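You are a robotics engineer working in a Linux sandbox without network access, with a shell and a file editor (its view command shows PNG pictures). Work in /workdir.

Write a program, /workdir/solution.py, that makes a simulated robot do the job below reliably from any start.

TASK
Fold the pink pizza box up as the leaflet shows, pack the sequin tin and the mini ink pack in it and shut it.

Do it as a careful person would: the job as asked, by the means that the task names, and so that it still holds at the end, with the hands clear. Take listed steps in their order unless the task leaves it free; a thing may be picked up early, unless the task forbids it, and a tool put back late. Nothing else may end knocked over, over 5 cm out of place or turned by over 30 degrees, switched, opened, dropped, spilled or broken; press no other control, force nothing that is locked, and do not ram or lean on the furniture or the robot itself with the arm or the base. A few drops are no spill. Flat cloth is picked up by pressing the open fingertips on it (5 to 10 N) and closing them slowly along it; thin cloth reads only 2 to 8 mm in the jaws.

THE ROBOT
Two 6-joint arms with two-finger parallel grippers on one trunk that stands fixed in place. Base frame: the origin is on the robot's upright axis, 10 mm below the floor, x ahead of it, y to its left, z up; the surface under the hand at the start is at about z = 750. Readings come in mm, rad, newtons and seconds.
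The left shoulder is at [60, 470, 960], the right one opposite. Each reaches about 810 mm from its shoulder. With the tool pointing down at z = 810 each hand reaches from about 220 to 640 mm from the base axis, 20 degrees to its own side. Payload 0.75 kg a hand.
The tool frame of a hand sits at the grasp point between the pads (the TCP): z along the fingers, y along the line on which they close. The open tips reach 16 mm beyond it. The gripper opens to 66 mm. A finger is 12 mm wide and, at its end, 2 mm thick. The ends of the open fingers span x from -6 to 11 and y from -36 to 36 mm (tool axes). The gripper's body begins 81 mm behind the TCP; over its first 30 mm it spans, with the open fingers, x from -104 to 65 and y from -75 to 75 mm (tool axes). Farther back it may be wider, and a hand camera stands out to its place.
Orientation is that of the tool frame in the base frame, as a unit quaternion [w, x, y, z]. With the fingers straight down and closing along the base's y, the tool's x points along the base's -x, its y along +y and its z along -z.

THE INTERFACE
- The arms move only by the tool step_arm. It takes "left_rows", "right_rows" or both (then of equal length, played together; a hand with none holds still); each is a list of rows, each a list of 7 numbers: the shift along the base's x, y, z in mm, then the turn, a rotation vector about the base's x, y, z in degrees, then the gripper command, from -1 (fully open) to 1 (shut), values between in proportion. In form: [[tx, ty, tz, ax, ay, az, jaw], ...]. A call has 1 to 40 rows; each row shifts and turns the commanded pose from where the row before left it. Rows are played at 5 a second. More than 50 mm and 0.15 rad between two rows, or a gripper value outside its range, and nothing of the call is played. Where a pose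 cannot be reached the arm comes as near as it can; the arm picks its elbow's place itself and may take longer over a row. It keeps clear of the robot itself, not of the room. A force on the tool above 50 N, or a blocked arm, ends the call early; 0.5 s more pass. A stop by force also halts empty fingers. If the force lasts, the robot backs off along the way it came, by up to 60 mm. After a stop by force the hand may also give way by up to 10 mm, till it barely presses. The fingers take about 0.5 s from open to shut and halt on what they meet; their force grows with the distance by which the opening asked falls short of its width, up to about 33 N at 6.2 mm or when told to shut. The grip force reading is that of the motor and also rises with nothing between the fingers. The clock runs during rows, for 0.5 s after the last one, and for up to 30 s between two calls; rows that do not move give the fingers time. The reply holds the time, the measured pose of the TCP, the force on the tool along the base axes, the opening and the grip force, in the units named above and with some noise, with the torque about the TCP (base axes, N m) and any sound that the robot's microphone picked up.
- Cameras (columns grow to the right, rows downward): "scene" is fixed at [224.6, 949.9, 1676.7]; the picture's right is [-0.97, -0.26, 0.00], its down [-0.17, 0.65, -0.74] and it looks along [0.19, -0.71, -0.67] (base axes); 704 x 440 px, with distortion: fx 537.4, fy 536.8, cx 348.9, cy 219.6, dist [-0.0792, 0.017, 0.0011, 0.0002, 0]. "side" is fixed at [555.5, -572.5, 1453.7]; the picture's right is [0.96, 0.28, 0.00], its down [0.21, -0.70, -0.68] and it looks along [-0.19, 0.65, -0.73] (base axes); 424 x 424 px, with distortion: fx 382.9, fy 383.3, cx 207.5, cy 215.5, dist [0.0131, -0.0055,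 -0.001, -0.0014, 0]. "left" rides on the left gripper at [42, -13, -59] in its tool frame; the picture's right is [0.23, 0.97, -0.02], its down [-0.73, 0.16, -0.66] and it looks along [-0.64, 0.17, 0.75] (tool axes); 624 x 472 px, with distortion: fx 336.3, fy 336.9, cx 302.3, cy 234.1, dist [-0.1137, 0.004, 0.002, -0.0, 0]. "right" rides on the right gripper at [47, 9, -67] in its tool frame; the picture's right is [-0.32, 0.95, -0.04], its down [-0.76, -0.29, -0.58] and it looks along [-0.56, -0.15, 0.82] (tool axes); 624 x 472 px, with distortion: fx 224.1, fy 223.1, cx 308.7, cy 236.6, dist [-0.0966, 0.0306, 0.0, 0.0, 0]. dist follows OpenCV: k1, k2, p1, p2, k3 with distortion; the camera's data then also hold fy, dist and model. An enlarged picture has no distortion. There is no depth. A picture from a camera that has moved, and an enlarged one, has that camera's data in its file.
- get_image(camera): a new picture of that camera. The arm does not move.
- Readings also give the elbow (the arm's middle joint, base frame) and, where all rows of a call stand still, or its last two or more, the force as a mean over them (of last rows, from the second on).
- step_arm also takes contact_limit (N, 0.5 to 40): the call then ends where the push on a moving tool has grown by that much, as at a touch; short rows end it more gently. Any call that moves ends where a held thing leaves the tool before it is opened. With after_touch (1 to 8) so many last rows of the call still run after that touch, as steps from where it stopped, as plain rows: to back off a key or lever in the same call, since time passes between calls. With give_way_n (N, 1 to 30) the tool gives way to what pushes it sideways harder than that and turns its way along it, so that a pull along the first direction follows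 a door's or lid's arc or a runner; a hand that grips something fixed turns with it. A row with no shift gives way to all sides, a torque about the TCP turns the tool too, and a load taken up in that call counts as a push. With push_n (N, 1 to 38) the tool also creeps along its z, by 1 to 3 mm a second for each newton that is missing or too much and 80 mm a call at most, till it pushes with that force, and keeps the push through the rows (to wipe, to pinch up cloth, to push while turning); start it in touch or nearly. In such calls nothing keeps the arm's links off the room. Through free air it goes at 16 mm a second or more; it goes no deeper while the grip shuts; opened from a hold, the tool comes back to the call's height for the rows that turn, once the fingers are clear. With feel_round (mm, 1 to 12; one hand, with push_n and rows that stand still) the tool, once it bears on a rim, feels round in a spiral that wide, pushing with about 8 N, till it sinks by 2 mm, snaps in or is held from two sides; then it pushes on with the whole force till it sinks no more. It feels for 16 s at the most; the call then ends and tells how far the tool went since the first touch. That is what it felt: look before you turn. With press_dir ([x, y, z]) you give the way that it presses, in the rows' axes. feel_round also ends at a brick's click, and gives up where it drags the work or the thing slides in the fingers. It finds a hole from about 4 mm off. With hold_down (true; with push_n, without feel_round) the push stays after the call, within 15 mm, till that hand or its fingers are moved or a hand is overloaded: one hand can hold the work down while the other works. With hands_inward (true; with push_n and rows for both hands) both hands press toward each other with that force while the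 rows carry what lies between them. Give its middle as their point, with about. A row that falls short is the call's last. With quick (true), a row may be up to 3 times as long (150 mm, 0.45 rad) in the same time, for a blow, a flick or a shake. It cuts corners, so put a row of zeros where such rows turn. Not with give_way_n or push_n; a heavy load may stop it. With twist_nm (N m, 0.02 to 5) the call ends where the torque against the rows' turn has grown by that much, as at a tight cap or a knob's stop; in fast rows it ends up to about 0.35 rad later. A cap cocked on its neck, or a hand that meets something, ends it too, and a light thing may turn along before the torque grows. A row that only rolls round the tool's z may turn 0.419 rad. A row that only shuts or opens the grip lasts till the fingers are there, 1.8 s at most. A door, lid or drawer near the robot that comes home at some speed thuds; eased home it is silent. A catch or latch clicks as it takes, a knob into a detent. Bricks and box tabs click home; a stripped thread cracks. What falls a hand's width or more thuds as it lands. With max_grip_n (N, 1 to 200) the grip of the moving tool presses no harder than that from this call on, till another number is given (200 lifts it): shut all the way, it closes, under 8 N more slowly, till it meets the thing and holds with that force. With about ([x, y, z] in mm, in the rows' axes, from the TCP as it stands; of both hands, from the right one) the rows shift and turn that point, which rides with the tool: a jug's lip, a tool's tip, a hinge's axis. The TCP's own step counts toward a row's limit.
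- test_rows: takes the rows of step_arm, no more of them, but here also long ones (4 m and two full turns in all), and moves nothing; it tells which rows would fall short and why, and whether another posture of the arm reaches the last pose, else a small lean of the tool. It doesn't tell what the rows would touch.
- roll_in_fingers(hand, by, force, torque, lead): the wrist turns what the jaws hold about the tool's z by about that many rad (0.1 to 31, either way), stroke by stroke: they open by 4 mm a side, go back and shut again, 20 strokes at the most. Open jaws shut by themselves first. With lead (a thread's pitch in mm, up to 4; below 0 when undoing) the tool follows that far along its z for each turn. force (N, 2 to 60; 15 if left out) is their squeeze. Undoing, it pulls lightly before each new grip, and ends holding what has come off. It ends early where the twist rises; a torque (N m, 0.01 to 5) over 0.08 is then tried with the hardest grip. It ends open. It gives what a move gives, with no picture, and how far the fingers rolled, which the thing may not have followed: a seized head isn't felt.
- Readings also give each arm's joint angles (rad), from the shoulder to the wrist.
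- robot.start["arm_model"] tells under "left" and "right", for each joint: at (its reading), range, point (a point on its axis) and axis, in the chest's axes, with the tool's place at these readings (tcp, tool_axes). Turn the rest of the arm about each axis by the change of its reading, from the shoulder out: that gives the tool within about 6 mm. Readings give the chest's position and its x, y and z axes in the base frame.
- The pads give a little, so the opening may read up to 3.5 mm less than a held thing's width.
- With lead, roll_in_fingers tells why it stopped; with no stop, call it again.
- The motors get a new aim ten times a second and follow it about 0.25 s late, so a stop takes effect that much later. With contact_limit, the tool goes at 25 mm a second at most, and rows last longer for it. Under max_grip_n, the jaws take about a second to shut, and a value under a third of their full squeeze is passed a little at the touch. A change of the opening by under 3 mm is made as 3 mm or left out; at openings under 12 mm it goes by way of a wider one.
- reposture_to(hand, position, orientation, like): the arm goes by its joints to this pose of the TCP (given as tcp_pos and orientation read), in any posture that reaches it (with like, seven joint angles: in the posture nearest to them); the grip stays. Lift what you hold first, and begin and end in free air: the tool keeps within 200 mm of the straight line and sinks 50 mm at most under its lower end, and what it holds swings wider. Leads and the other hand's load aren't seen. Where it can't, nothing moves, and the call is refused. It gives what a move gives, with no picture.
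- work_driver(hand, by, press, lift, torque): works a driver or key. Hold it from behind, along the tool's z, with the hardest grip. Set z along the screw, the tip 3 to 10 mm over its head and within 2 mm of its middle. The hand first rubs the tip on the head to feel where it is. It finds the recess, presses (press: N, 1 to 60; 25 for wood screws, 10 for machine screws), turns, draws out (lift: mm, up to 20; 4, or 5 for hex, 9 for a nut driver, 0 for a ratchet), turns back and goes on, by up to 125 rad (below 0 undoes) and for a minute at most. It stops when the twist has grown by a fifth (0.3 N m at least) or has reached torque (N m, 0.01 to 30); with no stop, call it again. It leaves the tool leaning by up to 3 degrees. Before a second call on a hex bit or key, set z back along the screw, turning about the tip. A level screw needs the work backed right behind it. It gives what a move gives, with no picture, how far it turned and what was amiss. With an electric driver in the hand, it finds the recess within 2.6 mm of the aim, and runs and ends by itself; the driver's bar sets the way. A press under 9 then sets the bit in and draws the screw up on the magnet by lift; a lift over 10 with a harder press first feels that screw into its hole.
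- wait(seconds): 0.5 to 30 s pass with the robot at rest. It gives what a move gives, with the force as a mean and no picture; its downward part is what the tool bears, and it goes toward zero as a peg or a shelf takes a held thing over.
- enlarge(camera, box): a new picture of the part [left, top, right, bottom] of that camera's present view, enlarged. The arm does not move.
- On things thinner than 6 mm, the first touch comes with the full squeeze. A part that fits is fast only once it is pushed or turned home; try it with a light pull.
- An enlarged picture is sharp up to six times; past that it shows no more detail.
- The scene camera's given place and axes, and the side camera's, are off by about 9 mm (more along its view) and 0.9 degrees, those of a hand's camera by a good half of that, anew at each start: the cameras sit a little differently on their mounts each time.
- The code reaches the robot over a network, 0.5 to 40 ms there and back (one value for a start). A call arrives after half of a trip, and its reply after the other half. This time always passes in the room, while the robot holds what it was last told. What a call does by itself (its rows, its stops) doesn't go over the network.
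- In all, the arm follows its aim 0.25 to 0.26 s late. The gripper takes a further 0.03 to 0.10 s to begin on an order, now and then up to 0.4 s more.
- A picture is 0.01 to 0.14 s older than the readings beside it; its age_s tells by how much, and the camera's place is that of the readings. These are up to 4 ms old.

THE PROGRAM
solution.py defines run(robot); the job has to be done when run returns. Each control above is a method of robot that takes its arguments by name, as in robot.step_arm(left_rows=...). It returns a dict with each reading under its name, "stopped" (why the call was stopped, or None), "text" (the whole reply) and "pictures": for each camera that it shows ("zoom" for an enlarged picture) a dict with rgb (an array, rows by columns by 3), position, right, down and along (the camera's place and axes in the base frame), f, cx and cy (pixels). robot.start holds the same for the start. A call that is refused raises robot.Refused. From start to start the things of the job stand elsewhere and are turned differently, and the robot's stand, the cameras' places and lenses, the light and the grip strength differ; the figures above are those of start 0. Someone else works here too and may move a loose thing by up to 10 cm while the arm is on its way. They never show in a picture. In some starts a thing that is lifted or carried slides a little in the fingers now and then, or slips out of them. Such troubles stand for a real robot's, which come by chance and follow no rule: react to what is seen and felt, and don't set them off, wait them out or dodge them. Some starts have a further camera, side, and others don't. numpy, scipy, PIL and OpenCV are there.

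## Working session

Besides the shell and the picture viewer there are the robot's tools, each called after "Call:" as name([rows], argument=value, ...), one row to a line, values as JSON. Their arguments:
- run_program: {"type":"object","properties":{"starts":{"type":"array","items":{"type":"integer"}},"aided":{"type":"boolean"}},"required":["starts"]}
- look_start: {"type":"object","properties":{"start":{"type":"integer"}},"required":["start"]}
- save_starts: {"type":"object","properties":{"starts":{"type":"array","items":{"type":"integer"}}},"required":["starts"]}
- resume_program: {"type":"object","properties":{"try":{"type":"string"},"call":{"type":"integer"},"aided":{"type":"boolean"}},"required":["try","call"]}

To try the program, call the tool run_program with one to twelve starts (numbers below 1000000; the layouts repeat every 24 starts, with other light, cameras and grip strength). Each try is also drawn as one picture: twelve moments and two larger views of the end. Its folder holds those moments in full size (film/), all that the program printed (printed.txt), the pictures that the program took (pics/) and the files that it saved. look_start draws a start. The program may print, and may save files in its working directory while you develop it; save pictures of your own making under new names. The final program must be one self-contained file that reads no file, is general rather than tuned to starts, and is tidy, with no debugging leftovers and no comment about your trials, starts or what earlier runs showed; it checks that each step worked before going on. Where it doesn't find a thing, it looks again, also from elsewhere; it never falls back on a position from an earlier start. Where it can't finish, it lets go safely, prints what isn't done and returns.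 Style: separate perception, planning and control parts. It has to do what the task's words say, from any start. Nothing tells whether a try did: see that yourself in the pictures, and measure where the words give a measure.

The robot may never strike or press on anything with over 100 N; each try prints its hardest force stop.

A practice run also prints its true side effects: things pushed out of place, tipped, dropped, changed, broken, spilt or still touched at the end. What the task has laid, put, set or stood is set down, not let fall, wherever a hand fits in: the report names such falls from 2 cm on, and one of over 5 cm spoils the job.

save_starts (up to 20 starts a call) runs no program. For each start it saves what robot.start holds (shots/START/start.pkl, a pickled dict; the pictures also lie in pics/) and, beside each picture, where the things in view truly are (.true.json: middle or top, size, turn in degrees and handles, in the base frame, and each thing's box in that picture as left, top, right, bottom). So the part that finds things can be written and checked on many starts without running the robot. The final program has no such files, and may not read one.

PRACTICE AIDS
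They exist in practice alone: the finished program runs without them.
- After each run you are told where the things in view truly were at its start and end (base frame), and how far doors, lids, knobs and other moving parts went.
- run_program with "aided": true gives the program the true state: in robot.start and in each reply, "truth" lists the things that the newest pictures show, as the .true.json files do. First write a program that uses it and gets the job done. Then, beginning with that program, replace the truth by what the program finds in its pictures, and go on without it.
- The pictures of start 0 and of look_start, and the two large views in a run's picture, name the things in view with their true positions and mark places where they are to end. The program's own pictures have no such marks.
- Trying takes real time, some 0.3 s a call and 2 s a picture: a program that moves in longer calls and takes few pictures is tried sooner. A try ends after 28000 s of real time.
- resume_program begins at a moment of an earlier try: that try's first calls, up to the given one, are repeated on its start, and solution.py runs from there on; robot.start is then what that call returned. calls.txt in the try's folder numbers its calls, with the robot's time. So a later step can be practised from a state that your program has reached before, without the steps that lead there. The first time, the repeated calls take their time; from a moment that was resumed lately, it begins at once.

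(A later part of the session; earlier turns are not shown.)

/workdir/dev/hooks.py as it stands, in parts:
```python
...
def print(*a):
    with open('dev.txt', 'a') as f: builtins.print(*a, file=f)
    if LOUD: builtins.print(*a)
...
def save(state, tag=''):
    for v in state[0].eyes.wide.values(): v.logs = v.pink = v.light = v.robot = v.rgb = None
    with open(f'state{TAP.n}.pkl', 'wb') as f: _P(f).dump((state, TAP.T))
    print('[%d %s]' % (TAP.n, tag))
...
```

Call:
run_program(starts=[280,281,282,283,284,285,286,287,288,289])

```text
start 280: the program ran to its end; ended at 1476 s after 691 calls; force stops 0; side effects: none; picture: runs/102_start280/film.png
truly, at the start (base frame, mm): pink pizza box middle [388.0, 100.0, 747.0], turned -42.0 degrees; sequin tin middle [312.0, -162.0, 761.0], turned -176.0 degrees; pink pizza box inside top [389.0, 101.0, 748.0], turned -42.0 degrees; mini ink pack middle [279.0, -236.0, 762.0], turned 18.0 degrees; pink pizza box left side middle [308.0, 171.0, 747.0], turned to -0.0 degrees (shut 90.0, open 0.0); pink pizza box front wall middle [327.0, 32.0, 747.0], turned to -0.0 degrees (shut 90.0, open 0.0); pink pizza box left front ear middle [247.0, 103.0, 747.0], turned to -0.0 degrees (shut 90.0, open 0.0); pink pizza box wall top middle [308.0, 11.0, 747.0], turned to -0.0 degrees (shut 90.0, open 0.0); pink pizza box inner wall middle [290.0, -10.0, 747.0], turned to 0.0 degrees (shut 90.0, open 0.0); pink pizza box back wall middle [449.0, 167.0, 747.0], turned to -0.0 degrees (shut 90.0, open 0.0); pink pizza box left back ear middle [369.0, 238.0, 747.0], turned to 0.0 degrees (shut 90.0, open 0.0); pink pizza box right side middle [468.0, 28.0, 747.0], turned to -0.0 degrees (shut 90.0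, open 0.0); pink pizza box right front ear middle [406.0, -40.0, 747.0], turned to -0.0 degrees (shut 90.0, open 0.0); pink pizza box right back ear middle [528.0, 95.0, 747.0], turned to 0.0 degrees (shut 90.0, open 0.0); small project board middle [281.0, -214.0, 750.0], turned 150.0 degrees; pink pizza box lid middle [507.0, 232.0, 747.0], turned to 0.0 degrees (shut 90.0, open 0.0)
truly, at the end (base frame, mm): pink pizza box middle [332.0, 136.0, 747.0], turned -7.0 degrees; sequin tin middle [370.0, 147.0, 756.0], turned 177.0 degrees; pink pizza box inside top [332.0, 137.0, 748.0], turned -7.0 degrees; mini ink pack middle [300.0, 148.0, 756.0], turned -95.0 degrees; small project board middle [281.0, -214.0, 750.0], turned 150.0 degrees; pink pizza box back wall middle [340.0, 201.0, 773.0], turned to 87.8 degrees (shut 90.0, open 0.0); pink pizza box right back ear middle [392.0, 192.0, 773.0], turned to 89.5 degrees (shut 90.0, open 0.0); pink pizza box left back ear middle [287.0, 204.0, 773.0], turned to 89.5 degrees (shut 90.0, open 0.0); pink pizza box lid middle [333.0, 142.0, 796.0], turned to 95.0 degrees (shut 90.0, open 0.0); grey tub middle [605.0, -372.0, 786.0], turned -103.0 degrees; tea towel middle [606.0, -390.0, 773.0], its own corners [[591.0, -345.0, 751.0], [698.0, -374.0, 757.0], [705.0, -439.0, 830.0], [498.0, -482.0, 758.0]], 23% lying open; pink pizza box right lid wing middle [410.0, 130.0, 776.0], turned to 89.7 degrees (shut 90.0, open 0.0); pink pizza box left lid wing middle [256.0, 148.0, 776.0], turned to 91.4 degrees (shut 90.0, open 0.0); pink pizza box right side middle [413.0, 127.0, 773.0], turned to 89.8 degrees (shut 90.0, open 0.0); pink pizza box left side middle [252.0, 145.0, 773.0], turned to 89.8 degrees (shut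 90.0, open 0.0); pink pizza box wall top middle [325.0, 74.0, 799.0], turned to 95.4 degrees (shut 90.0, open 0.0)
truly, parts that move: pink pizza box left side turns from 90 (shut) to 0 (open) degrees: -0 at the start, -0 to 135.8 on the way, 89.8 at the end; pink pizza box front wall turns from 90 (shut) to 0 (open) degrees: -0 at the start, -1.7 to 90.5 on the way, 89.5 at the end; pink pizza box left front ear turns from 90 (shut) to 0 (open) degrees: -0 at the start, -0.6 to 148.9 on the way, 89.6 at the end; pink pizza box wall top turns from 90 (shut) to 0 (open) degrees: -0 at the start, -4.3 to 96.9 on the way, 95.4 at the end; pink pizza box inner wall turns from 90 (shut) to 0 (open) degrees: 0 at the start, -5.2 to 131.3 on the way, 83.8 at the end; pink pizza box back wall turns from 90 (shut) to 0 (open) degrees: -0 at the start, -0.8 to 90.5 on the way, 87.8 at the end; pink pizza box left back ear turns from 90 (shut) to 0 (open) degrees: 0 at the start, -0.2 to 145.8 on the way, 89.5 at the end; pink pizza box right side turns from 90 (shut) to 0 (open) degrees: -0 at the start, -0 to 136.6 on the way, 89.8 at the end
The box is folded, packed and shut.

start 281: the program ran to its end; ended at 1509 s after 694 calls; force stops 0; side effects: none; picture: runs/102_start281/film.png
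truly, at the start (base frame, mm): pink pizza box middle [309.0, 43.0, 738.0], turned -7.0 degrees; sequin tin middle [443.0, -301.0, 752.0], turned -84.0 degrees; pink pizza box inside top [310.0, 45.0, 739.0], turned -7.0 degrees; mini ink pack middle [332.0, -324.0, 753.0], turned 147.0 degrees; pink pizza box front wall middle [299.0, -47.0, 738.0], turned to -0.0 degrees (shut 90.0, open 0.0); pink pizza box wall top middle [295.0, -75.0, 738.0], turned to -0.0 degrees (shut 90.0, open 0.0); pink pizza box left side middle [203.0, 56.0, 738.0], turned to -0.0 degrees (shut 90.0, open 0.0); pink pizza box left front ear middle [193.0, -35.0, 738.0], turned to -0.0 degrees (shut 90.0, open 0.0); pink pizza box inner wall middle [292.0, -103.0, 738.0], turned to -0.0 degrees (shut 90.0, open 0.0); pink pizza box right side middle [416.0, 31.0, 738.0], turned to -0.0 degrees (shut 90.0, open 0.0); pink pizza box right front ear middle [405.0, -60.0, 738.0], turned to -0.0 degrees (shut 90.0, open 0.0); pink pizza box back wall middle [320.0, 133.0, 738.0], turned to -0.0 degrees (shut 90.0, open 0.0); pink pizza box left back ear middle [214.0, 145.0, 738.0], turned to 0.0 degrees (shut 90.0, open 0.0); pink pizza box right back ear middle [426.0, 120.0, 738.0], turned to 0.0 degrees (shut 90.0, open 0.0); pink pizza box lid middle [330.0, 220.0, 738.0], turned to 0.0 degrees (shut 90.0, open 0.0); small project board middle [382.0, -301.0, 741.0], turned 96.0 degrees
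truly, at the end (base frame, mm): pink pizza box middle [360.0, 120.0, 738.0], turned -6.0 degrees; sequin tin middle [388.0, 121.0, 747.0], turned -37.0 degrees; pink pizza box inside top [360.0, 121.0, 739.0], turned -6.0 degrees; mini ink pack middle [328.0, 123.0, 748.0], turned -97.0 degrees; small project board middle [382.0, -301.0, 741.0], turned 96.0 degrees; pink pizza box back wall middle [367.0, 185.0, 764.0], turned to 87.8 degrees (shut 90.0, open 0.0); pink pizza box left back ear middle [313.0, 188.0, 764.0], turned to 89.5 degrees (shut 90.0, open 0.0); pink pizza box lid middle [361.0, 125.0, 787.0], turned to 95.0 degrees (shut 90.0, open 0.0); pink pizza box right back ear middle [419.0, 177.0, 763.0], turned to 89.5 degrees (shut 90.0, open 0.0); pink pizza box left lid wing middle [283.0, 131.0, 767.0], turned to 89.5 degrees (shut 90.0, open 0.0); pink pizza box left side middle [279.0, 128.0, 764.0], turned to 89.8 degrees (shut 90.0, open 0.0); pink pizza box right lid wing middle [437.0, 115.0, 767.0], turned to 90.7 degrees (shut 90.0, open 0.0); pink pizza box right side middle [440.0, 112.0, 764.0], turned to 90.9 degrees (shut 90.0, open 0.0); pink pizza box wall top middle [354.0, 58.0, 790.0], turned to 95.6 degrees (shut 90.0, open 0.0); purple dotty washi roll middle [260.0, -555.0, 745.0], turned -66.0 degrees; pink pizza box front wall middle [353.0, 55.0, 764.0], turned to 89.5 degrees (shut 90.0, open 0.0)
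truly, parts that move: pink pizza box front wall turns from 90 (shut) to 0 (open) degrees: -0 at the start, -3.2 to 90.5 on the way, 89.5 at the end; pink pizza box wall top turns from 90 (shut) to 0 (open) degrees: -0 at the start, -4.6 to 97 on the way, 95.6 at the end; pink pizza box left side turns from 90 (shut) to 0 (open) degrees: -0 at the start, -0 to 135.8 on the way, 89.8 at the end; pink pizza box left front ear turns from 90 (shut) to 0 (open) degrees: -0 at the start, -0.4 to 148.5 on the way, 89.6 at the end; pink pizza box inner wall turns from 90 (shut) to 0 (open) degrees: -0 at the start, -4.4 to 133.2 on the way, 83.7 at the end; pink pizza box right side turns from 90 (shut) to 0 (open) degrees: -0 at the start, -0 to 136.6 on the way, 90.9 at the end; pink pizza box right front ear turns from 90 (shut) to 0 (open) degrees: -0 at the start, -0.9 to 148.4 on the way, 89.6 at the end; pink pizza box back wall turns from 90 (shut) to 0 (open) degrees: -0 at the start, -0.8 to 90.5 on the way, 87.8 at the end
The box is folded, packed and shut.

start 282: the program ran to its end; ended at 1545 s after 712 calls; force stops 0; side effects: none; picture: runs/102_start282/film.png
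truly, at the start (base frame, mm): pink pizza box middle [453.0, -5.0, 746.0], turned 5.0 degrees; sequin tin middle [440.0, -311.0, 762.0], turned -104.0 degrees; pink pizza box inside top [453.0, -4.0, 747.0], turned 5.0 degrees; mini ink pack middle [393.0, -227.0, 763.0], turned -105.0 degrees; pink pizza box left side middle [346.0, -15.0, 746.0], turned to 0.0 degrees (shut 90.0, open 0.0); pink pizza box left back ear middle [338.0, 75.0, 746.0], turned to 0.0 degrees (shut 90.0, open 0.0); pink pizza box left front ear middle [355.0, -106.0, 746.0], turned to -0.0 degrees (shut 90.0, open 0.0); small project board middle [415.0, -263.0, 750.0], turned 30.0 degrees; pink pizza box left lid wing middle [340.0, 166.0, 746.0], turned to 0.0 degrees (shut 90.0, open 0.0); pink pizza box back wall middle [445.0, 85.0, 746.0], turned to 0.0 degrees (shut 90.0, open 0.0); teal dotty washi roll middle [401.0, -568.0, 753.0], turned -115.0 degrees; purple dotty washi roll middle [285.0, -542.0, 753.0], turned -66.0 degrees; pink pizza box front wall middle [461.0, -96.0, 746.0], turned to -0.0 degrees (shut 90.0, open 0.0); pink pizza box lid middle [437.0, 172.0, 746.0], turned to -0.0 degrees (shut 90.0, open 0.0); pink pizza box wall top middle [463.0, -124.0, 746.0], turned to -0.0 degrees (shut 90.0, open 0.0); pink pizza box inner wall middle [466.0, -152.0, 746.0], turned to -0.0 degrees (shut 90.0, open 0.0)
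truly, at the end (base frame, mm): pink pizza box middle [365.0, 140.0, 746.0], turned -16.0 degrees; sequin tin middle [394.0, 135.0, 756.0], turned -109.0 degrees; pink pizza box inside top [365.0, 141.0, 747.0], turned -16.0 degrees; mini ink pack middle [337.0, 152.0, 755.0], turned -106.0 degrees; small project board middle [413.0, -264.0, 749.0], turned 29.0 degrees; pink pizza box left back ear middle [331.0, 214.0, 772.0], turned to 89.5 degrees (shut 90.0, open 0.0); pink pizza box back wall middle [383.0, 202.0, 772.0], turned to 87.8 degrees (shut 90.0, open 0.0); pink pizza box lid middle [366.0, 145.0, 795.0], turned to 95.0 degrees (shut 90.0, open 0.0); pink pizza box right back ear middle [434.0, 184.0, 772.0], turned to 89.5 degrees (shut 90.0, open 0.0); pink pizza box left lid wing middle [291.0, 164.0, 775.0], turned to 88.9 degrees (shut 90.0, open 0.0); pink pizza box left side middle [287.0, 162.0, 772.0], turned to 89.8 degrees (shut 90.0, open 0.0); purple dotty washi roll middle [285.0, -542.0, 753.0], turned -66.0 degrees; pink pizza box right lid wing middle [440.0, 121.0, 775.0], turned to 90.2 degrees (shut 90.0, open 0.0); pink pizza box wall top middle [347.0, 79.0, 798.0], turned to 95.6 degrees (shut 90.0, open 0.0); pink pizza box right side middle [443.0, 117.0, 772.0], turned to 89.8 degrees (shut 90.0, open 0.0); teal dotty washi roll middle [401.0, -568.0, 753.0], turned -115.0 degrees
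truly, parts that move: pink pizza box left side turns from 90 (shut) to 0 (open) degrees: 0 at the start, 0 to 135.6 on the way, 89.8 at the end; pink pizza box left back ear turns from 90 (shut) to 0 (open) degrees: 0 at the start, -0.4 to 148 on the way, 89.5 at the end; pink pizza box left front ear turns from 90 (shut) to 0 (open) degrees: -0 at the start, -0.3 to 147.8 on the way, 89.6 at the end; pink pizza box left lid wing turns from 90 (shut) to 0 (open) degrees: 0 at the start, 0 to 149.1 on the way, 88.9 at the end; pink pizza box back wall turns from 90 (shut) to 0 (open) degrees: 0 at the start, -1 to 90.5 on the way, 87.8 at the end; pink pizza box front wall turns from 90 (shut) to 0 (open) degrees: -0 at the start, -2.7 to 90.5 on the way, 89.5 at the end; pink pizza box lid turns from 90 (shut) to 0 (open) degrees: -0 at the start, -13.9 to 95 on the way, 95 at the end; pink pizza box wall top turns from 90 (shut) to 0 (open) degrees: -0 at the start, -4.2 to 97 on the way, 95.6 at the end
The box is folded, packed and shut.

start 283: the program ran to its end; ended at 1400 s after 653 calls; force stops 0; side effects: none; picture: runs/102_start283/film.png
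truly, at the start (base frame, mm): pink pizza box middle [453.0, 149.0, 734.0], turned -16.0 degrees; sequin tin middle [405.0, -235.0, 748.0], turned -99.0 degrees; pink pizza box inside top [453.0, 150.0, 735.0], turned -16.0 degrees; mini ink pack middle [444.0, -311.0, 749.0], turned 141.0 degrees; small project board middle [431.0, -258.0, 737.0], turned -147.0 degrees; pink pizza box left front ear middle [325.0, 90.0, 734.0], turned to -0.0 degrees (shut 90.0, open 0.0); pink pizza box left side middle [350.0, 178.0, 734.0], turned to -0.0 degrees (shut 90.0, open 0.0); pink pizza box front wall middle [428.0, 62.0, 734.0], turned to -0.0 degrees (shut 90.0, open 0.0); pink pizza box wall top middle [420.0, 34.0, 734.0], turned to -0.0 degrees (shut 90.0, open 0.0); pink pizza box inner wall middle [413.0, 7.0, 734.0], turned to -0.0 degrees (shut 90.0, open 0.0); pink pizza box left back ear middle [375.0, 265.0, 734.0], turned to 0.0 degrees (shut 90.0, open 0.0); pink pizza box right front ear middle [531.0, 32.0, 734.0], turned to -0.0 degrees (shut 90.0, open 0.0); pink pizza box back wall middle [478.0, 236.0, 734.0], turned to -0.0 degrees (shut 90.0, open 0.0); pink pizza box right side middle [556.0, 120.0, 734.0], turned to -0.0 degrees (shut 90.0, open 0.0); pink pizza box right back ear middle [580.0, 206.0, 734.0], turned to 0.0 degrees (shut 90.0, open 0.0); pink pizza box left lid wing middle [409.0, 350.0, 734.0], turned to 0.0 degrees (shut 90.0, open 0.0)
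truly, at the end (base frame, mm): pink pizza box middle [349.0, 110.0, 734.0], turned -6.0 degrees; sequin tin middle [379.0, 112.0, 742.0], turned -99.0 degrees; pink pizza box inside top [349.0, 111.0, 735.0], turned -6.0 degrees; mini ink pack middle [317.0, 119.0, 743.0], turned 85.0 degrees; small project board middle [431.0, -258.0, 737.0], turned -147.0 degrees; pink pizza box back wall middle [355.0, 175.0, 760.0], turned to 87.8 degrees (shut 90.0, open 0.0); pink pizza box left back ear middle [302.0, 177.0, 760.0], turned to 89.5 degrees (shut 90.0, open 0.0); pink pizza box right back ear middle [407.0, 167.0, 759.0], turned to 89.6 degrees (shut 90.0, open 0.0); pink pizza box lid middle [349.0, 115.0, 783.0], turned to 95.0 degrees (shut 90.0, open 0.0); pink pizza box wall top middle [343.0, 48.0, 786.0], turned to 95.6 degrees (shut 90.0, open 0.0); pink pizza box left lid wing middle [272.0, 121.0, 763.0], turned to 90.4 degrees (shut 90.0, open 0.0); pink pizza box front wall middle [342.0, 45.0, 760.0], turned to 89.5 degrees (shut 90.0, open 0.0); pink pizza box left side middle [268.0, 118.0, 760.0], turned to 89.8 degrees (shut 90.0, open 0.0); pink pizza box inner wall middle [343.0, 50.0, 760.0], turned to 83.6 degrees (shut 90.0, open 0.0); pink pizza box right lid wing middle [426.0, 105.0, 763.0], turned to 91.2 degrees (shut 90.0, open 0.0); pink pizza box left front ear middle [291.0, 53.0, 760.0], turned to 89.6 degrees (shut 90.0, open 0.0)
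truly, parts that move: pink pizza box left front ear turns from 90 (shut) to 0 (open) degrees: -0 at the start, -0.5 to 146.3 on the way, 89.6 at the end; pink pizza box left side turns from 90 (shut) to 0 (open) degrees: -0 at the start, -0 to 136.3 on the way, 89.8 at the end; pink pizza box front wall turns from 90 (shut) to 0 (open) degrees: -0 at the start, -3.8 to 90.5 on the way, 89.5 at the end; pink pizza box wall top turns from 90 (shut) to 0 (open) degrees: -0 at the start, -4.8 to 96.9 on the way, 95.6 at the end; pink pizza box inner wall turns from 90 (shut) to 0 (open) degrees: -0 at the start, -3.8 to 131 on the way, 83.6 at the end; pink pizza box left back ear turns from 90 (shut) to 0 (open) degrees: 0 at the start, -0.5 to 146.3 on the way, 89.5 at the end; pink pizza box right front ear turns from 90 (shut) to 0 (open) degrees: -0 at the start, -0.5 to 149.1 on the way, 89.6 at the end; pink pizza box back wall turns from 90 (shut) to 0 (open) degrees: -0 at the start, -1 to 90.5 on the way, 87.8 at the end
The box is folded, packed and shut.

start 284: the program ran to its end; ended at 1417 s after 667 calls; force stops 0; side effects: none; picture: runs/102_start284/film.png
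truly, at the start (base frame, mm): pink pizza box middle [422.0, 92.0, 733.0], turned 3.0 degrees; sequin tin middle [392.0, -278.0, 747.0], turned 9.0 degrees; pink pizza box inside top [422.0, 93.0, 734.0], turned 3.0 degrees; mini ink pack middle [327.0, -217.0, 749.0], turned 60.0 degrees; small project board middle [345.0, -246.0, 736.0], turned 30.0 degrees; pink pizza box left front ear middle [320.0, -5.0, 733.0], turned to -0.0 degrees (shut 90.0, open 0.0); pink pizza box left side middle [315.0, 87.0, 733.0], turned to -0.0 degrees (shut 90.0, open 0.0); pink pizza box inner wall middle [429.0, -55.0, 733.0], turned to 0.0 degrees (shut 90.0, open 0.0); purple dotty washi roll middle [378.0, -539.0, 740.0], turned -73.0 degrees; teal dotty washi roll middle [453.0, -522.0, 740.0], turned -88.0 degrees; pink pizza box left back ear middle [311.0, 177.0, 733.0], turned to 0.0 degrees (shut 90.0, open 0.0); pink pizza box front wall middle [426.0, 1.0, 733.0], turned to -0.0 degrees (shut 90.0, open 0.0); pink pizza box wall top middle [428.0, -27.0, 733.0], turned to -0.0 degrees (shut 90.0, open 0.0); pink pizza box back wall middle [418.0, 182.0, 733.0], turned to -0.0 degrees (shut 90.0, open 0.0); tea towel middle [673.0, -239.0, 759.0], its own corners [[647.0, -200.0, 737.0], [758.0, -199.0, 744.0], [782.0, -260.0, 816.0], [594.0, -357.0, 744.0]], 23% lying open; grey tub middle [667.0, -222.0, 772.0], turned -87.0 degrees
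truly, at the end (base frame, mm): pink pizza box middle [372.0, 108.0, 733.0], turned -3.0 degrees; sequin tin middle [403.0, 111.0, 742.0], turned 8.0 degrees; pink pizza box inside top [372.0, 109.0, 734.0], turned -3.0 degrees; mini ink pack middle [341.0, 109.0, 743.0], turned 87.0 degrees; small project board middle [345.0, -246.0, 736.0], turned 30.0 degrees; pink pizza box back wall middle [376.0, 173.0, 759.0], turned to 87.8 degrees (shut 90.0, open 0.0); pink pizza box left back ear middle [322.0, 173.0, 759.0], turned to 89.5 degrees (shut 90.0, open 0.0); pink pizza box lid middle [373.0, 113.0, 782.0], turned to 95.0 degrees (shut 90.0, open 0.0); pink pizza box right back ear middle [428.0, 168.0, 759.0], turned to 89.5 degrees (shut 90.0, open 0.0); pink pizza box left lid wing middle [295.0, 115.0, 763.0], turned to 91.1 degrees (shut 90.0, open 0.0); pink pizza box wall top middle [369.0, 45.0, 785.0], turned to 95.6 degrees (shut 90.0, open 0.0); pink pizza box left side middle [291.0, 112.0, 759.0], turned to 89.8 degrees (shut 90.0, open 0.0); purple dotty washi roll middle [378.0, -539.0, 740.0], turned -73.0 degrees; pink pizza box right lid wing middle [450.0, 107.0, 763.0], turned to 90.4 degrees (shut 90.0, open 0.0); pink pizza box front wall middle [369.0, 43.0, 760.0], turned to 89.5 degrees (shut 90.0, open 0.0); pink pizza box right side middle [453.0, 104.0, 759.0], turned to 90.4 degrees (shut 90.0, open 0.0)
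truly, parts that move: pink pizza box left front ear turns from 90 (shut) to 0 (open) degrees: -0 at the start, -0.4 to 143.6 on the way, 89.6 at the end; pink pizza box left side turns from 90 (shut) to 0 (open) degrees: -0 at the start, -0 to 135.1 on the way, 89.8 at the end; pink pizza box inner wall turns from 90 (shut) to 0 (open) degrees: 0 at the start, -3.3 to 125.2 on the way, 83.6 at the end; pink pizza box left back ear turns from 90 (shut) to 0 (open) degrees: 0 at the start, -0.6 to 147.7 on the way, 89.5 at the end; pink pizza box front wall turns from 90 (shut) to 0 (open) degrees: -0 at the start, -3.2 to 90.5 on the way, 89.5 at the end; pink pizza box wall top turns from 90 (shut) to 0 (open) degrees: -0 at the start, -4.1 to 97 on the way, 95.6 at the end; pink pizza box back wall turns from 90 (shut) to 0 (open) degrees: -0 at the start, -1.3 to 90.5 on the way, 87.8 at the end; pink pizza box lid flap turns from 90 (shut) to 0 (open) degrees: 0 at the start, -21.9 to 106.2 on the way, 84.7 at the end
The box is folded, packed and shut.

start 285: the program ran to its end; ended at 1317 s after 616 calls; force stops 0; side effects: none; picture: runs/102_start285/film.png
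truly, at the start (base frame, mm): pink pizza box middle [395.0, 156.0, 744.0], turned 7.0 degrees; sequin tin middle [475.0, -111.0, 760.0], turned 89.0 degrees; pink pizza box inside top [395.0, 157.0, 745.0], turned 7.0 degrees; mini ink pack middle [481.0, -211.0, 760.0], turned -95.0 degrees; pink pizza box left side middle [288.0, 143.0, 744.0], turned to -0.0 degrees (shut 90.0, open 0.0); pink pizza box left front ear middle [299.0, 52.0, 744.0], turned to -0.0 degrees (shut 90.0, open 0.0); pink pizza box left back ear middle [278.0, 232.0, 744.0], turned to 0.0 degrees (shut 90.0, open 0.0); pink pizza box front wall middle [405.0, 65.0, 744.0], turned to -0.0 degrees (shut 90.0, open 0.0); pink pizza box back wall middle [384.0, 246.0, 744.0], turned to -0.0 degrees (shut 90.0, open 0.0); pink pizza box wall top middle [409.0, 37.0, 744.0], turned to -0.0 degrees (shut 90.0, open 0.0); pink pizza box inner wall middle [412.0, 10.0, 744.0], turned to -0.0 degrees (shut 90.0, open 0.0); pink pizza box right side middle [501.0, 168.0, 744.0], turned to -0.0 degrees (shut 90.0, open 0.0); pink pizza box left lid wing middle [277.0, 324.0, 744.0], turned to 0.0 degrees (shut 90.0, open 0.0); pink pizza box right front ear middle [512.0, 77.0, 744.0], turned to -0.0 degrees (shut 90.0, open 0.0); pink pizza box lid middle [374.0, 332.0, 744.0], turned to 0.0 degrees (shut 90.0, open 0.0); pink pizza box right back ear middle [490.0, 257.0, 744.0], turned to 0.0 degrees (shut 90.0, open 0.0)
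truly, at the end (base frame, mm): pink pizza box middle [339.0, 116.0, 744.0], turned -7.0 degrees; sequin tin middle [373.0, 119.0, 753.0], turned 86.0 degrees; pink pizza box inside top [340.0, 117.0, 745.0], turned -7.0 degrees; mini ink pack middle [307.0, 126.0, 753.0], turned -94.0 degrees; small project board middle [471.0, -173.0, 747.0], turned -177.0 degrees; purple dotty washi roll middle [335.0, -491.0, 750.0], turned -107.0 degrees; pink pizza box lid middle [340.0, 122.0, 793.0], turned to 95.0 degrees (shut 90.0, open 0.0); pink pizza box back wall middle [347.0, 181.0, 770.0], turned to 87.8 degrees (shut 90.0, open 0.0); pink pizza box left back ear middle [294.0, 185.0, 770.0], turned to 89.5 degrees (shut 90.0, open 0.0); teal dotty washi roll middle [421.0, -486.0, 750.0], turned -158.0 degrees; pink pizza box right back ear middle [399.0, 172.0, 769.0], turned to 89.5 degrees (shut 90.0, open 0.0); pink pizza box left lid wing middle [263.0, 128.0, 773.0], turned to 91.4 degrees (shut 90.0, open 0.0); pink pizza box left side middle [259.0, 126.0, 770.0], turned to 89.8 degrees (shut 90.0, open 0.0); pink pizza box wall top middle [332.0, 54.0, 796.0], turned to 95.5 degrees (shut 90.0, open 0.0); pink pizza box right lid wing middle [416.0, 110.0, 773.0], turned to 91.3 degrees (shut 90.0, open 0.0); pink pizza box right side middle [419.0, 107.0, 770.0], turned to 90.9 degrees (shut 90.0, open 0.0)
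truly, parts that move: pink pizza box left side turns from 90 (shut) to 0 (open) degrees: -0 at the start, -0 to 135 on the way, 89.8 at the end; pink pizza box left front ear turns from 90 (shut) to 0 (open) degrees: -0 at the start, -0.5 to 149.9 on the way, 89.6 at the end; pink pizza box left back ear turns from 90 (shut) to 0 (open) degrees: 0 at the start, 0 to 146.5 on the way, 89.5 at the end; pink pizza box front wall turns from 90 (shut) to 0 (open) degrees: -0 at the start, -4.7 to 90.5 on the way, 89.5 at the end; pink pizza box back wall turns from 90 (shut) to 0 (open) degrees: -0 at the start, -1.2 to 90.5 on the way, 87.8 at the end; pink pizza box wall top turns from 90 (shut) to 0 (open) degrees: -0 at the start, -4.6 to 96.9 on the way, 95.5 at the end; pink pizza box inner wall turns from 90 (shut) to 0 (open) degrees: -0 at the start, -5.7 to 131.3 on the way, 83.7 at the end; pink pizza box right side turns from 90 (shut) to 0 (open) degrees: -0 at the start, -0 to 136.1 on the way, 90.9 at the end
The box is folded, packed and shut.

start 286: the program ran to its end; ended at 1452 s after 674 calls; force stops 0; side effects: none; picture: runs/102_start286/film.png
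truly, at the start (base frame, mm): pink pizza box middle [442.0, 195.0, 738.0], turned 25.0 degrees; sequin tin middle [430.0, -89.0, 752.0], turned -102.0 degrees; pink pizza box inside top [442.0, 196.0, 739.0], turned 25.0 degrees; mini ink pack middle [407.0, -179.0, 754.0], turned -147.0 degrees; pink pizza box left side middle [345.0, 150.0, 738.0], turned to -0.0 degrees (shut 90.0, open 0.0); pink pizza box left back ear middle [307.0, 232.0, 738.0], turned to 0.0 degrees (shut 90.0, open 0.0); pink pizza box back wall middle [404.0, 277.0, 738.0], turned to -0.0 degrees (shut 90.0, open 0.0); pink pizza box left front ear middle [384.0, 67.0, 738.0], turned to -0.0 degrees (shut 90.0, open 0.0); pink pizza box left lid wing middle [278.0, 318.0, 738.0], turned to 0.0 degrees (shut 90.0, open 0.0); pink pizza box front wall middle [480.0, 113.0, 738.0], turned to -0.0 degrees (shut 90.0, open 0.0); pink pizza box lid middle [367.0, 356.0, 738.0], turned to 0.0 degrees (shut 90.0, open 0.0); pink pizza box wall top middle [492.0, 87.0, 738.0], turned to -0.0 degrees (shut 90.0, open 0.0); pink pizza box right side middle [539.0, 240.0, 738.0], turned to -0.0 degrees (shut 90.0, open 0.0); pink pizza box right back ear middle [501.0, 322.0, 738.0], turned to 0.0 degrees (shut 90.0, open 0.0); pink pizza box inner wall middle [504.0, 62.0, 738.0], turned to -0.0 degrees (shut 90.0, open 0.0); pink pizza box right lid wing middle [454.0, 400.0, 738.0], turned to 0.0 degrees (shut 90.0, open 0.0)
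truly, at the end (base frame, mm): pink pizza box middle [351.0, 118.0, 738.0], turned -3.0 degrees; sequin tin middle [381.0, 120.0, 747.0], turned -107.0 degrees; pink pizza box inside top [351.0, 119.0, 739.0], turned -3.0 degrees; mini ink pack middle [321.0, 125.0, 748.0], turned 87.0 degrees; small project board middle [416.0, -126.0, 741.0], turned 175.0 degrees; pink pizza box back wall middle [355.0, 184.0, 764.0], turned to 87.8 degrees (shut 90.0, open 0.0); pink pizza box left back ear middle [302.0, 183.0, 764.0], turned to 89.5 degrees (shut 90.0, open 0.0); pink pizza box lid middle [352.0, 124.0, 787.0], turned to 95.0 degrees (shut 90.0, open 0.0); pink pizza box right back ear middle [408.0, 178.0, 764.0], turned to 89.5 degrees (shut 90.0, open 0.0); pink pizza box left lid wing middle [274.0, 126.0, 767.0], turned to 89.5 degrees (shut 90.0, open 0.0); pink pizza box wall top middle [348.0, 56.0, 790.0], turned to 95.3 degrees (shut 90.0, open 0.0); teal dotty washi roll middle [566.0, -413.0, 744.0], turned -73.0 degrees; purple dotty washi roll middle [523.0, -465.0, 744.0], turned -5.0 degrees; pink pizza box right lid wing middle [429.0, 117.0, 767.0], turned to 90.9 degrees (shut 90.0, open 0.0); pink pizza box left side middle [270.0, 123.0, 764.0], turned to 89.8 degrees (shut 90.0, open 0.0); pink pizza box right side middle [432.0, 114.0, 764.0], turned to 90.3 degrees (shut 90.0, open 0.0)
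truly, parts that move: pink pizza box left side turns from 90 (shut) to 0 (open) degrees: -0 at the start, -0 to 136.4 on the way, 89.8 at the end; pink pizza box left back ear turns from 90 (shut) to 0 (open) degrees: 0 at the start, 0 to 145.6 on the way, 89.5 at the end; pink pizza box back wall turns from 90 (shut) to 0 (open) degrees: -0 at the start, -1.1 to 90.5 on the way, 87.8 at the end; pink pizza box left front ear turns from 90 (shut) to 0 (open) degrees: -0 at the start, -1 to 148.1 on the way, 89.6 at the end; pink pizza box left lid wing turns from 90 (shut) to 0 (open) degrees: 0 at the start, 0 to 150 on the way, 89.5 at the end; pink pizza box front wall turns from 90 (shut) to 0 (open) degrees: -0 at the start, -2.4 to 90.6 on the way, 89.5 at the end; pink pizza box lid turns from 90 (shut) to 0 (open) degrees: 0 at the start, -9.7 to 95 on the way, 95 at the end; pink pizza box wall top turns from 90 (shut) to 0 (open) degrees: -0 at the start, -4.3 to 96.9 on the way, 95.3 at the end
The box is folded, packed and shut.

start 287: the program ran to its end; ended at 1414 s after 660 calls; force stops 0; side effects: none; picture: runs/102_start287/film.png
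truly, at the start (base frame, mm): pink pizza box middle [368.0, 177.0, 732.0], turned -6.0 degrees; sequin tin middle [513.0, -149.0, 746.0], turned -173.0 degrees; pink pizza box inside top [368.0, 178.0, 733.0], turned -6.0 degrees; mini ink pack middle [452.0, -231.0, 747.0], turned 13.0 degrees; small project board middle [485.0, -190.0, 735.0], turned 122.0 degrees; pink pizza box front wall middle [359.0, 86.0, 732.0], turned to -0.0 degrees (shut 90.0, open 0.0); pink pizza box left side middle [261.0, 187.0, 732.0], turned to -0.0 degrees (shut 90.0, open 0.0); pink pizza box left front ear middle [253.0, 96.0, 732.0], turned to -0.0 degrees (shut 90.0, open 0.0); pink pizza box wall top middle [356.0, 58.0, 732.0], turned to -0.0 degrees (shut 90.0, open 0.0); pink pizza box inner wall middle [353.0, 30.0, 732.0], turned to -0.0 degrees (shut 90.0, open 0.0); pink pizza box back wall middle [377.0, 267.0, 732.0], turned to -0.0 degrees (shut 90.0, open 0.0); pink pizza box left back ear middle [270.0, 277.0, 732.0], turned to 0.0 degrees (shut 90.0, open 0.0); pink pizza box right side middle [474.0, 166.0, 732.0], turned to -0.0 degrees (shut 90.0, open 0.0); pink pizza box right front ear middle [465.0, 75.0, 732.0], turned to -0.0 degrees (shut 90.0, open 0.0); pink pizza box right back ear middle [483.0, 256.0, 732.0], turned to 0.0 degrees (shut 90.0, open 0.0); pink pizza box lid middle [385.0, 353.0, 732.0], turned to 0.0 degrees (shut 90.0, open 0.0)
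truly, at the end (base frame, mm): pink pizza box middle [363.0, 113.0, 732.0], turned -7.0 degrees; sequin tin middle [392.0, 111.0, 740.0], turned -172.0 degrees; pink pizza box inside top [363.0, 114.0, 733.0], turned -7.0 degrees; mini ink pack middle [332.0, 124.0, 741.0], turned -97.0 degrees; small project board middle [485.0, -190.0, 735.0], turned 122.0 degrees; pink pizza box lid middle [364.0, 118.0, 781.0], turned to 95.0 degrees (shut 90.0, open 0.0); pink pizza box left back ear middle [318.0, 181.0, 758.0], turned to 89.5 degrees (shut 90.0, open 0.0); pink pizza box back wall middle [371.0, 178.0, 758.0], turned to 87.8 degrees (shut 90.0, open 0.0); pink pizza box right back ear middle [423.0, 169.0, 757.0], turned to 89.5 degrees (shut 90.0, open 0.0); purple dotty washi roll middle [483.0, -462.0, 738.0], turned -25.0 degrees; pink pizza box left lid wing middle [286.0, 125.0, 761.0], turned to 89.4 degrees (shut 90.0, open 0.0); pink pizza box left side middle [283.0, 122.0, 758.0], turned to 89.8 degrees (shut 90.0, open 0.0); pink pizza box wall top middle [356.0, 51.0, 784.0], turned to 95.6 degrees (shut 90.0, open 0.0); pink pizza box right lid wing middle [441.0, 107.0, 761.0], turned to 89.9 degrees (shut 90.0, open 0.0); pink pizza box right side middle [443.0, 103.0, 758.0], turned to 91.1 degrees (shut 90.0, open 0.0); teal dotty washi roll middle [557.0, -446.0, 738.0], turned -128.0 degrees
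truly, parts that move: pink pizza box front wall turns from 90 (shut) to 0 (open) degrees: -0 at the start, -4.2 to 90.5 on the way, 89.5 at the end; pink pizza box left side turns from 90 (shut) to 0 (open) degrees: -0 at the start, -0 to 135.8 on the way, 89.8 at the end; pink pizza box left front ear turns from 90 (shut) to 0 (open) degrees: -0 at the start, -0.5 to 148.4 on the way, 89.6 at the end; pink pizza box wall top turns from 90 (shut) to 0 (open) degrees: -0 at the start, -4.7 to 97 on the way, 95.6 at the end; pink pizza box inner wall turns from 90 (shut) to 0 (open) degrees: -0 at the start, -5.9 to 133.9 on the way, 83.7 at the end; pink pizza box back wall turns from 90 (shut) to 0 (open) degrees: -0 at the start, -1.3 to 90.5 on the way, 87.8 at the end; pink pizza box left back ear turns from 90 (shut) to 0 (open) degrees: 0 at the start, -0.1 to 147.3 on the way, 89.5 at the end; pink pizza box right side turns from 90 (shut) to 0 (open) degrees: -0 at the start, -0 to 136.3 on the way, 91.1 at the end
The box is folded, packed and shut.

start 288: the program ran to its end; ended at 1451 s after 674 calls; force stops 0; side effects: none; picture: runs/102_start288/film.png
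truly, at the start (base frame, mm): pink pizza box middle [417.0, 109.0, 750.0], turned -2.0 degrees; sequin tin middle [489.0, -254.0, 766.0], turned -36.0 degrees; pink pizza box inside top [417.0, 110.0, 751.0], turned -2.0 degrees; mini ink pack middle [419.0, -231.0, 766.0], turned -120.0 degrees; pink pizza box left side middle [310.0, 112.0, 750.0], turned to -0.0 degrees (shut 90.0, open 0.0); pink pizza box left front ear middle [308.0, 21.0, 750.0], turned to -0.0 degrees (shut 90.0, open 0.0); pink pizza box inner wall middle [412.0, -38.0, 750.0], turned to 0.0 degrees (shut 90.0, open 0.0); small project board middle [444.0, -245.0, 753.0], turned 44.0 degrees; pink pizza box wall top middle [413.0, -10.0, 750.0], turned to -0.0 degrees (shut 90.0, open 0.0); pink pizza box left back ear middle [314.0, 202.0, 750.0], turned to 0.0 degrees (shut 90.0, open 0.0); pink pizza box front wall middle [414.0, 18.0, 750.0], turned to -0.0 degrees (shut 90.0, open 0.0); pink pizza box back wall middle [420.0, 199.0, 750.0], turned to -0.0 degrees (shut 90.0, open 0.0); pink pizza box left lid wing middle [326.0, 293.0, 750.0], turned to 0.0 degrees (shut 90.0, open 0.0); pink pizza box right front ear middle [521.0, 14.0, 750.0], turned to -0.0 degrees (shut 90.0, open 0.0); pink pizza box lid middle [423.0, 286.0, 750.0], turned to 0.0 degrees (shut 90.0, open 0.0); pink pizza box right side middle [524.0, 105.0, 750.0], turned to -0.0 degrees (shut 90.0, open 0.0)
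truly, at the end (base frame, mm): pink pizza box middle [356.0, 121.0, 750.0], turned -6.0 degrees; sequin tin middle [388.0, 125.0, 760.0], turned -30.0 degrees; pink pizza box inside top [356.0, 123.0, 751.0], turned -6.0 degrees; mini ink pack middle [325.0, 127.0, 760.0], turned -95.0 degrees; small project board middle [444.0, -245.0, 753.0], turned 44.0 degrees; purple dotty washi roll middle [315.0, -468.0, 756.0], turned -100.0 degrees; teal dotty washi roll middle [418.0, -487.0, 756.0], turned -139.0 degrees; pink pizza box back wall middle [363.0, 187.0, 777.0], turned to 87.8 degrees (shut 90.0, open 0.0); pink pizza box left back ear middle [309.0, 189.0, 776.0], turned to 89.5 degrees (shut 90.0, open 0.0); pink pizza box right back ear middle [415.0, 178.0, 776.0], turned to 89.5 degrees (shut 90.0, open 0.0); pink pizza box lid middle [356.0, 127.0, 799.0], turned to 95.0 degrees (shut 90.0, open 0.0); pink pizza box wall top middle [349.0, 59.0, 802.0], turned to 95.6 degrees (shut 90.0, open 0.0); pink pizza box front wall middle [349.0, 57.0, 777.0], turned to 89.5 degrees (shut 90.0, open 0.0); pink pizza box right front ear middle [400.0, 54.0, 776.0], turned to 89.6 degrees (shut 90.0, open 0.0); pink pizza box inner wall middle [350.0, 62.0, 776.0], turned to 83.6 degrees (shut 90.0, open 0.0); orange dotty washi roll middle [395.0, -563.0, 756.0], turned 127.0 degrees
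truly, parts that move: pink pizza box left side turns from 90 (shut) to 0 (open) degrees: -0 at the start, -0 to 136.7 on the way, 89.8 at the end; pink pizza box left front ear turns from 90 (shut) to 0 (open) degrees: -0 at the start, -0.3 to 147.4 on the way, 89.6 at the end; pink pizza box inner wall turns from 90 (shut) to 0 (open) degrees: 0 at the start, -5.8 to 133.3 on the way, 83.6 at the end; pink pizza box wall top turns from 90 (shut) to 0 (open) degrees: -0 at the start, -4.3 to 96.9 on the way, 95.6 at the end; pink pizza box left back ear turns from 90 (shut) to 0 (open) degrees: 0 at the start, 0 to 146.9 on the way, 89.5 at the end; pink pizza box front wall turns from 90 (shut) to 0 (open) degrees: -0 at the start, -3.2 to 90.5 on the way, 89.5 at the end; pink pizza box back wall turns from 90 (shut) to 0 (open) degrees: -0 at the start, -1 to 90.5 on the way, 87.8 at the end; pink pizza box left lid wing turns from 90 (shut) to 0 (open) degrees: 0 at the start, 0 to 149.8 on the way, 89.3 at the end
The box is folded, packed and shut.

start 289: the program ran to its end; ended at 1663 s after 781 calls; force stops 0; side effects: none; picture: runs/102_start289/film.png
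truly, at the start (base frame, mm): pink pizza box middle [386.0, 236.0, 748.0], turned 30.0 degrees; sequin tin middle [458.0, -25.0, 764.0], turned 148.0 degrees; pink pizza box inside top [386.0, 237.0, 749.0], turned 30.0 degrees; mini ink pack middle [357.0, -21.0, 765.0], turned 96.0 degrees; small project board middle [395.0, -15.0, 752.0], turned 92.0 degrees; pink pizza box back wall middle [340.0, 314.0, 748.0], turned to 0.0 degrees (shut 90.0, open 0.0); pink pizza box right side middle [479.0, 290.0, 748.0], turned to -0.0 degrees (shut 90.0, open 0.0); pink pizza box right back ear middle [433.0, 367.0, 748.0], turned to -0.0 degrees (shut 90.0, open 0.0); pink pizza box front wall middle [432.0, 157.0, 748.0], turned to 0.0 degrees (shut 90.0, open 0.0); pink pizza box lid middle [297.0, 389.0, 748.0], turned to -0.0 degrees (shut 90.0, open 0.0); pink pizza box left side middle [294.0, 182.0, 748.0], turned to 0.0 degrees (shut 90.0, open 0.0); pink pizza box left back ear middle [249.0, 260.0, 748.0], turned to 0.0 degrees (shut 90.0, open 0.0); pink pizza box right front ear middle [524.0, 210.0, 748.0], turned to -0.0 degrees (shut 90.0, open 0.0); pink pizza box right lid wing middle [379.0, 441.0, 748.0], turned to -0.0 degrees (shut 90.0, open 0.0); pizza box leaflet middle [625.0, 348.0, 880.0], turned -79.0 degrees; pink pizza box wall top middle [446.0, 133.0, 748.0], turned to -0.0 degrees (shut 90.0, open 0.0)
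truly, at the end (base frame, mm): pink pizza box middle [288.0, 163.0, 748.0], turned -7.0 degrees; sequin tin middle [323.0, 167.0, 757.0], turned 144.0 degrees; pink pizza box inside top [288.0, 164.0, 749.0], turned -7.0 degrees; mini ink pack middle [256.0, 170.0, 757.0], turned 83.0 degrees; purple dotty washi roll middle [410.0, -336.0, 754.0], turned -27.0 degrees; teal dotty washi roll middle [508.0, -385.0, 754.0], turned -120.0 degrees; pizza box leaflet middle [627.0, 348.0, 880.0], turned -78.0 degrees; pink pizza box right back ear middle [348.0, 218.0, 773.0], turned to 89.5 degrees (shut 90.0, open 0.0); small project board middle [392.0, -19.0, 751.0], turned 91.0 degrees; pink pizza box back wall middle [296.0, 228.0, 774.0], turned to 87.8 degrees (shut 90.0, open 0.0); pink pizza box lid middle [289.0, 168.0, 797.0], turned to 95.0 degrees (shut 90.0, open 0.0); pink pizza box left back ear middle [243.0, 231.0, 774.0], turned to 89.5 degrees (shut 90.0, open 0.0); pink pizza box right lid wing middle [365.0, 156.0, 777.0], turned to 91.4 degrees (shut 90.0, open 0.0); keeper bar middle [609.0, -354.0, 752.0], turned -72.0 degrees; orange dotty washi roll middle [543.0, -472.0, 754.0], turned 162.0 degrees; pink pizza box right side middle [368.0, 152.0, 774.0], turned to 90.6 degrees (shut 90.0, open 0.0)
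truly, parts that move: pink pizza box back wall turns from 90 (shut) to 0 (open) degrees: 0 at the start, -1.3 to 90.5 on the way, 87.8 at the end; pink pizza box right side turns from 90 (shut) to 0 (open) degrees: -0 at the start, -0 to 135.9 on the way, 90.6 at the end; pink pizza box right back ear turns from 90 (shut) to 0 (open) degrees: -0 at the start, -0 to 145.2 on the way, 89.5 at the end; pink pizza box front wall turns from 90 (shut) to 0 (open) degrees: 0 at the start, -1.1 to 90.6 on the way, 89.5 at the end; pink pizza box lid turns from 90 (shut) to 0 (open) degrees: -0 at the start, -19.1 to 95 on the way, 95 at the end; pink pizza box left side turns from 90 (shut) to 0 (open) degrees: 0 at the start, 0 to 135.7 on the way, 89.8 at the end; pink pizza box left back ear turns from 90 (shut) to 0 (open) degrees: 0 at the start, -0.4 to 147 on the way, 89.5 at the end; pink pizza box right front ear turns from 90 (shut) to 0 (open) degrees: -0 at the start, -1 to 147.8 on the way, 89.6 at the end
The box is folded, packed and shut.
```

```bash
cd /workdir; ls runs | tail -14; ls runs/102_start280; cmp solution.py runs/102_start280/solution.py && echo same; python3 -c "
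from PIL import Image
import glob
fs=sorted(glob.glob('runs/102_start28*/film.png'))
print(fs, Image.open(fs[0]).size)
ims=[Image.open(f).convert('RGB').crop((695,600,1225,1000)) for f in fs]
W,H=ims[0].size
M=Image.new('RGB',(W*4,H*3),'white')
for i,im in enumerate(ims): M.paste(im,((i%4)*W,(i//4)*H))
M.save('/tmp/end102.png')
"; wc -l solution.py; python3 -m py_compile solution.py && echo compiled; grep -nE "open\(|np\.load|pickle|imwrite|\.save\(|truth" solution.py
```

```text
100_start271
101_start107
101_start265
101_start271
102_start280
102_start281
102_start282
102_start283
102_start284
102_start285
102_start286
102_start287
102_start288
102_start289
calls.txt
film
film.png
pics
printed.txt
solution.py
same
['runs/102_start280/film.png', 'runs/102_start281/film.png', 'runs/102_start282/film.png', 'runs/102_start283/film.png', 'runs/102_start284/film.png', 'runs/102_start285/film.png', 'runs/102_start286/film.png', 'runs/102_start287/film.png', 'runs/102_start288/film.png', 'runs/102_start289/film.png'] (1280, 1000)
2430 solution.py
compiled
```

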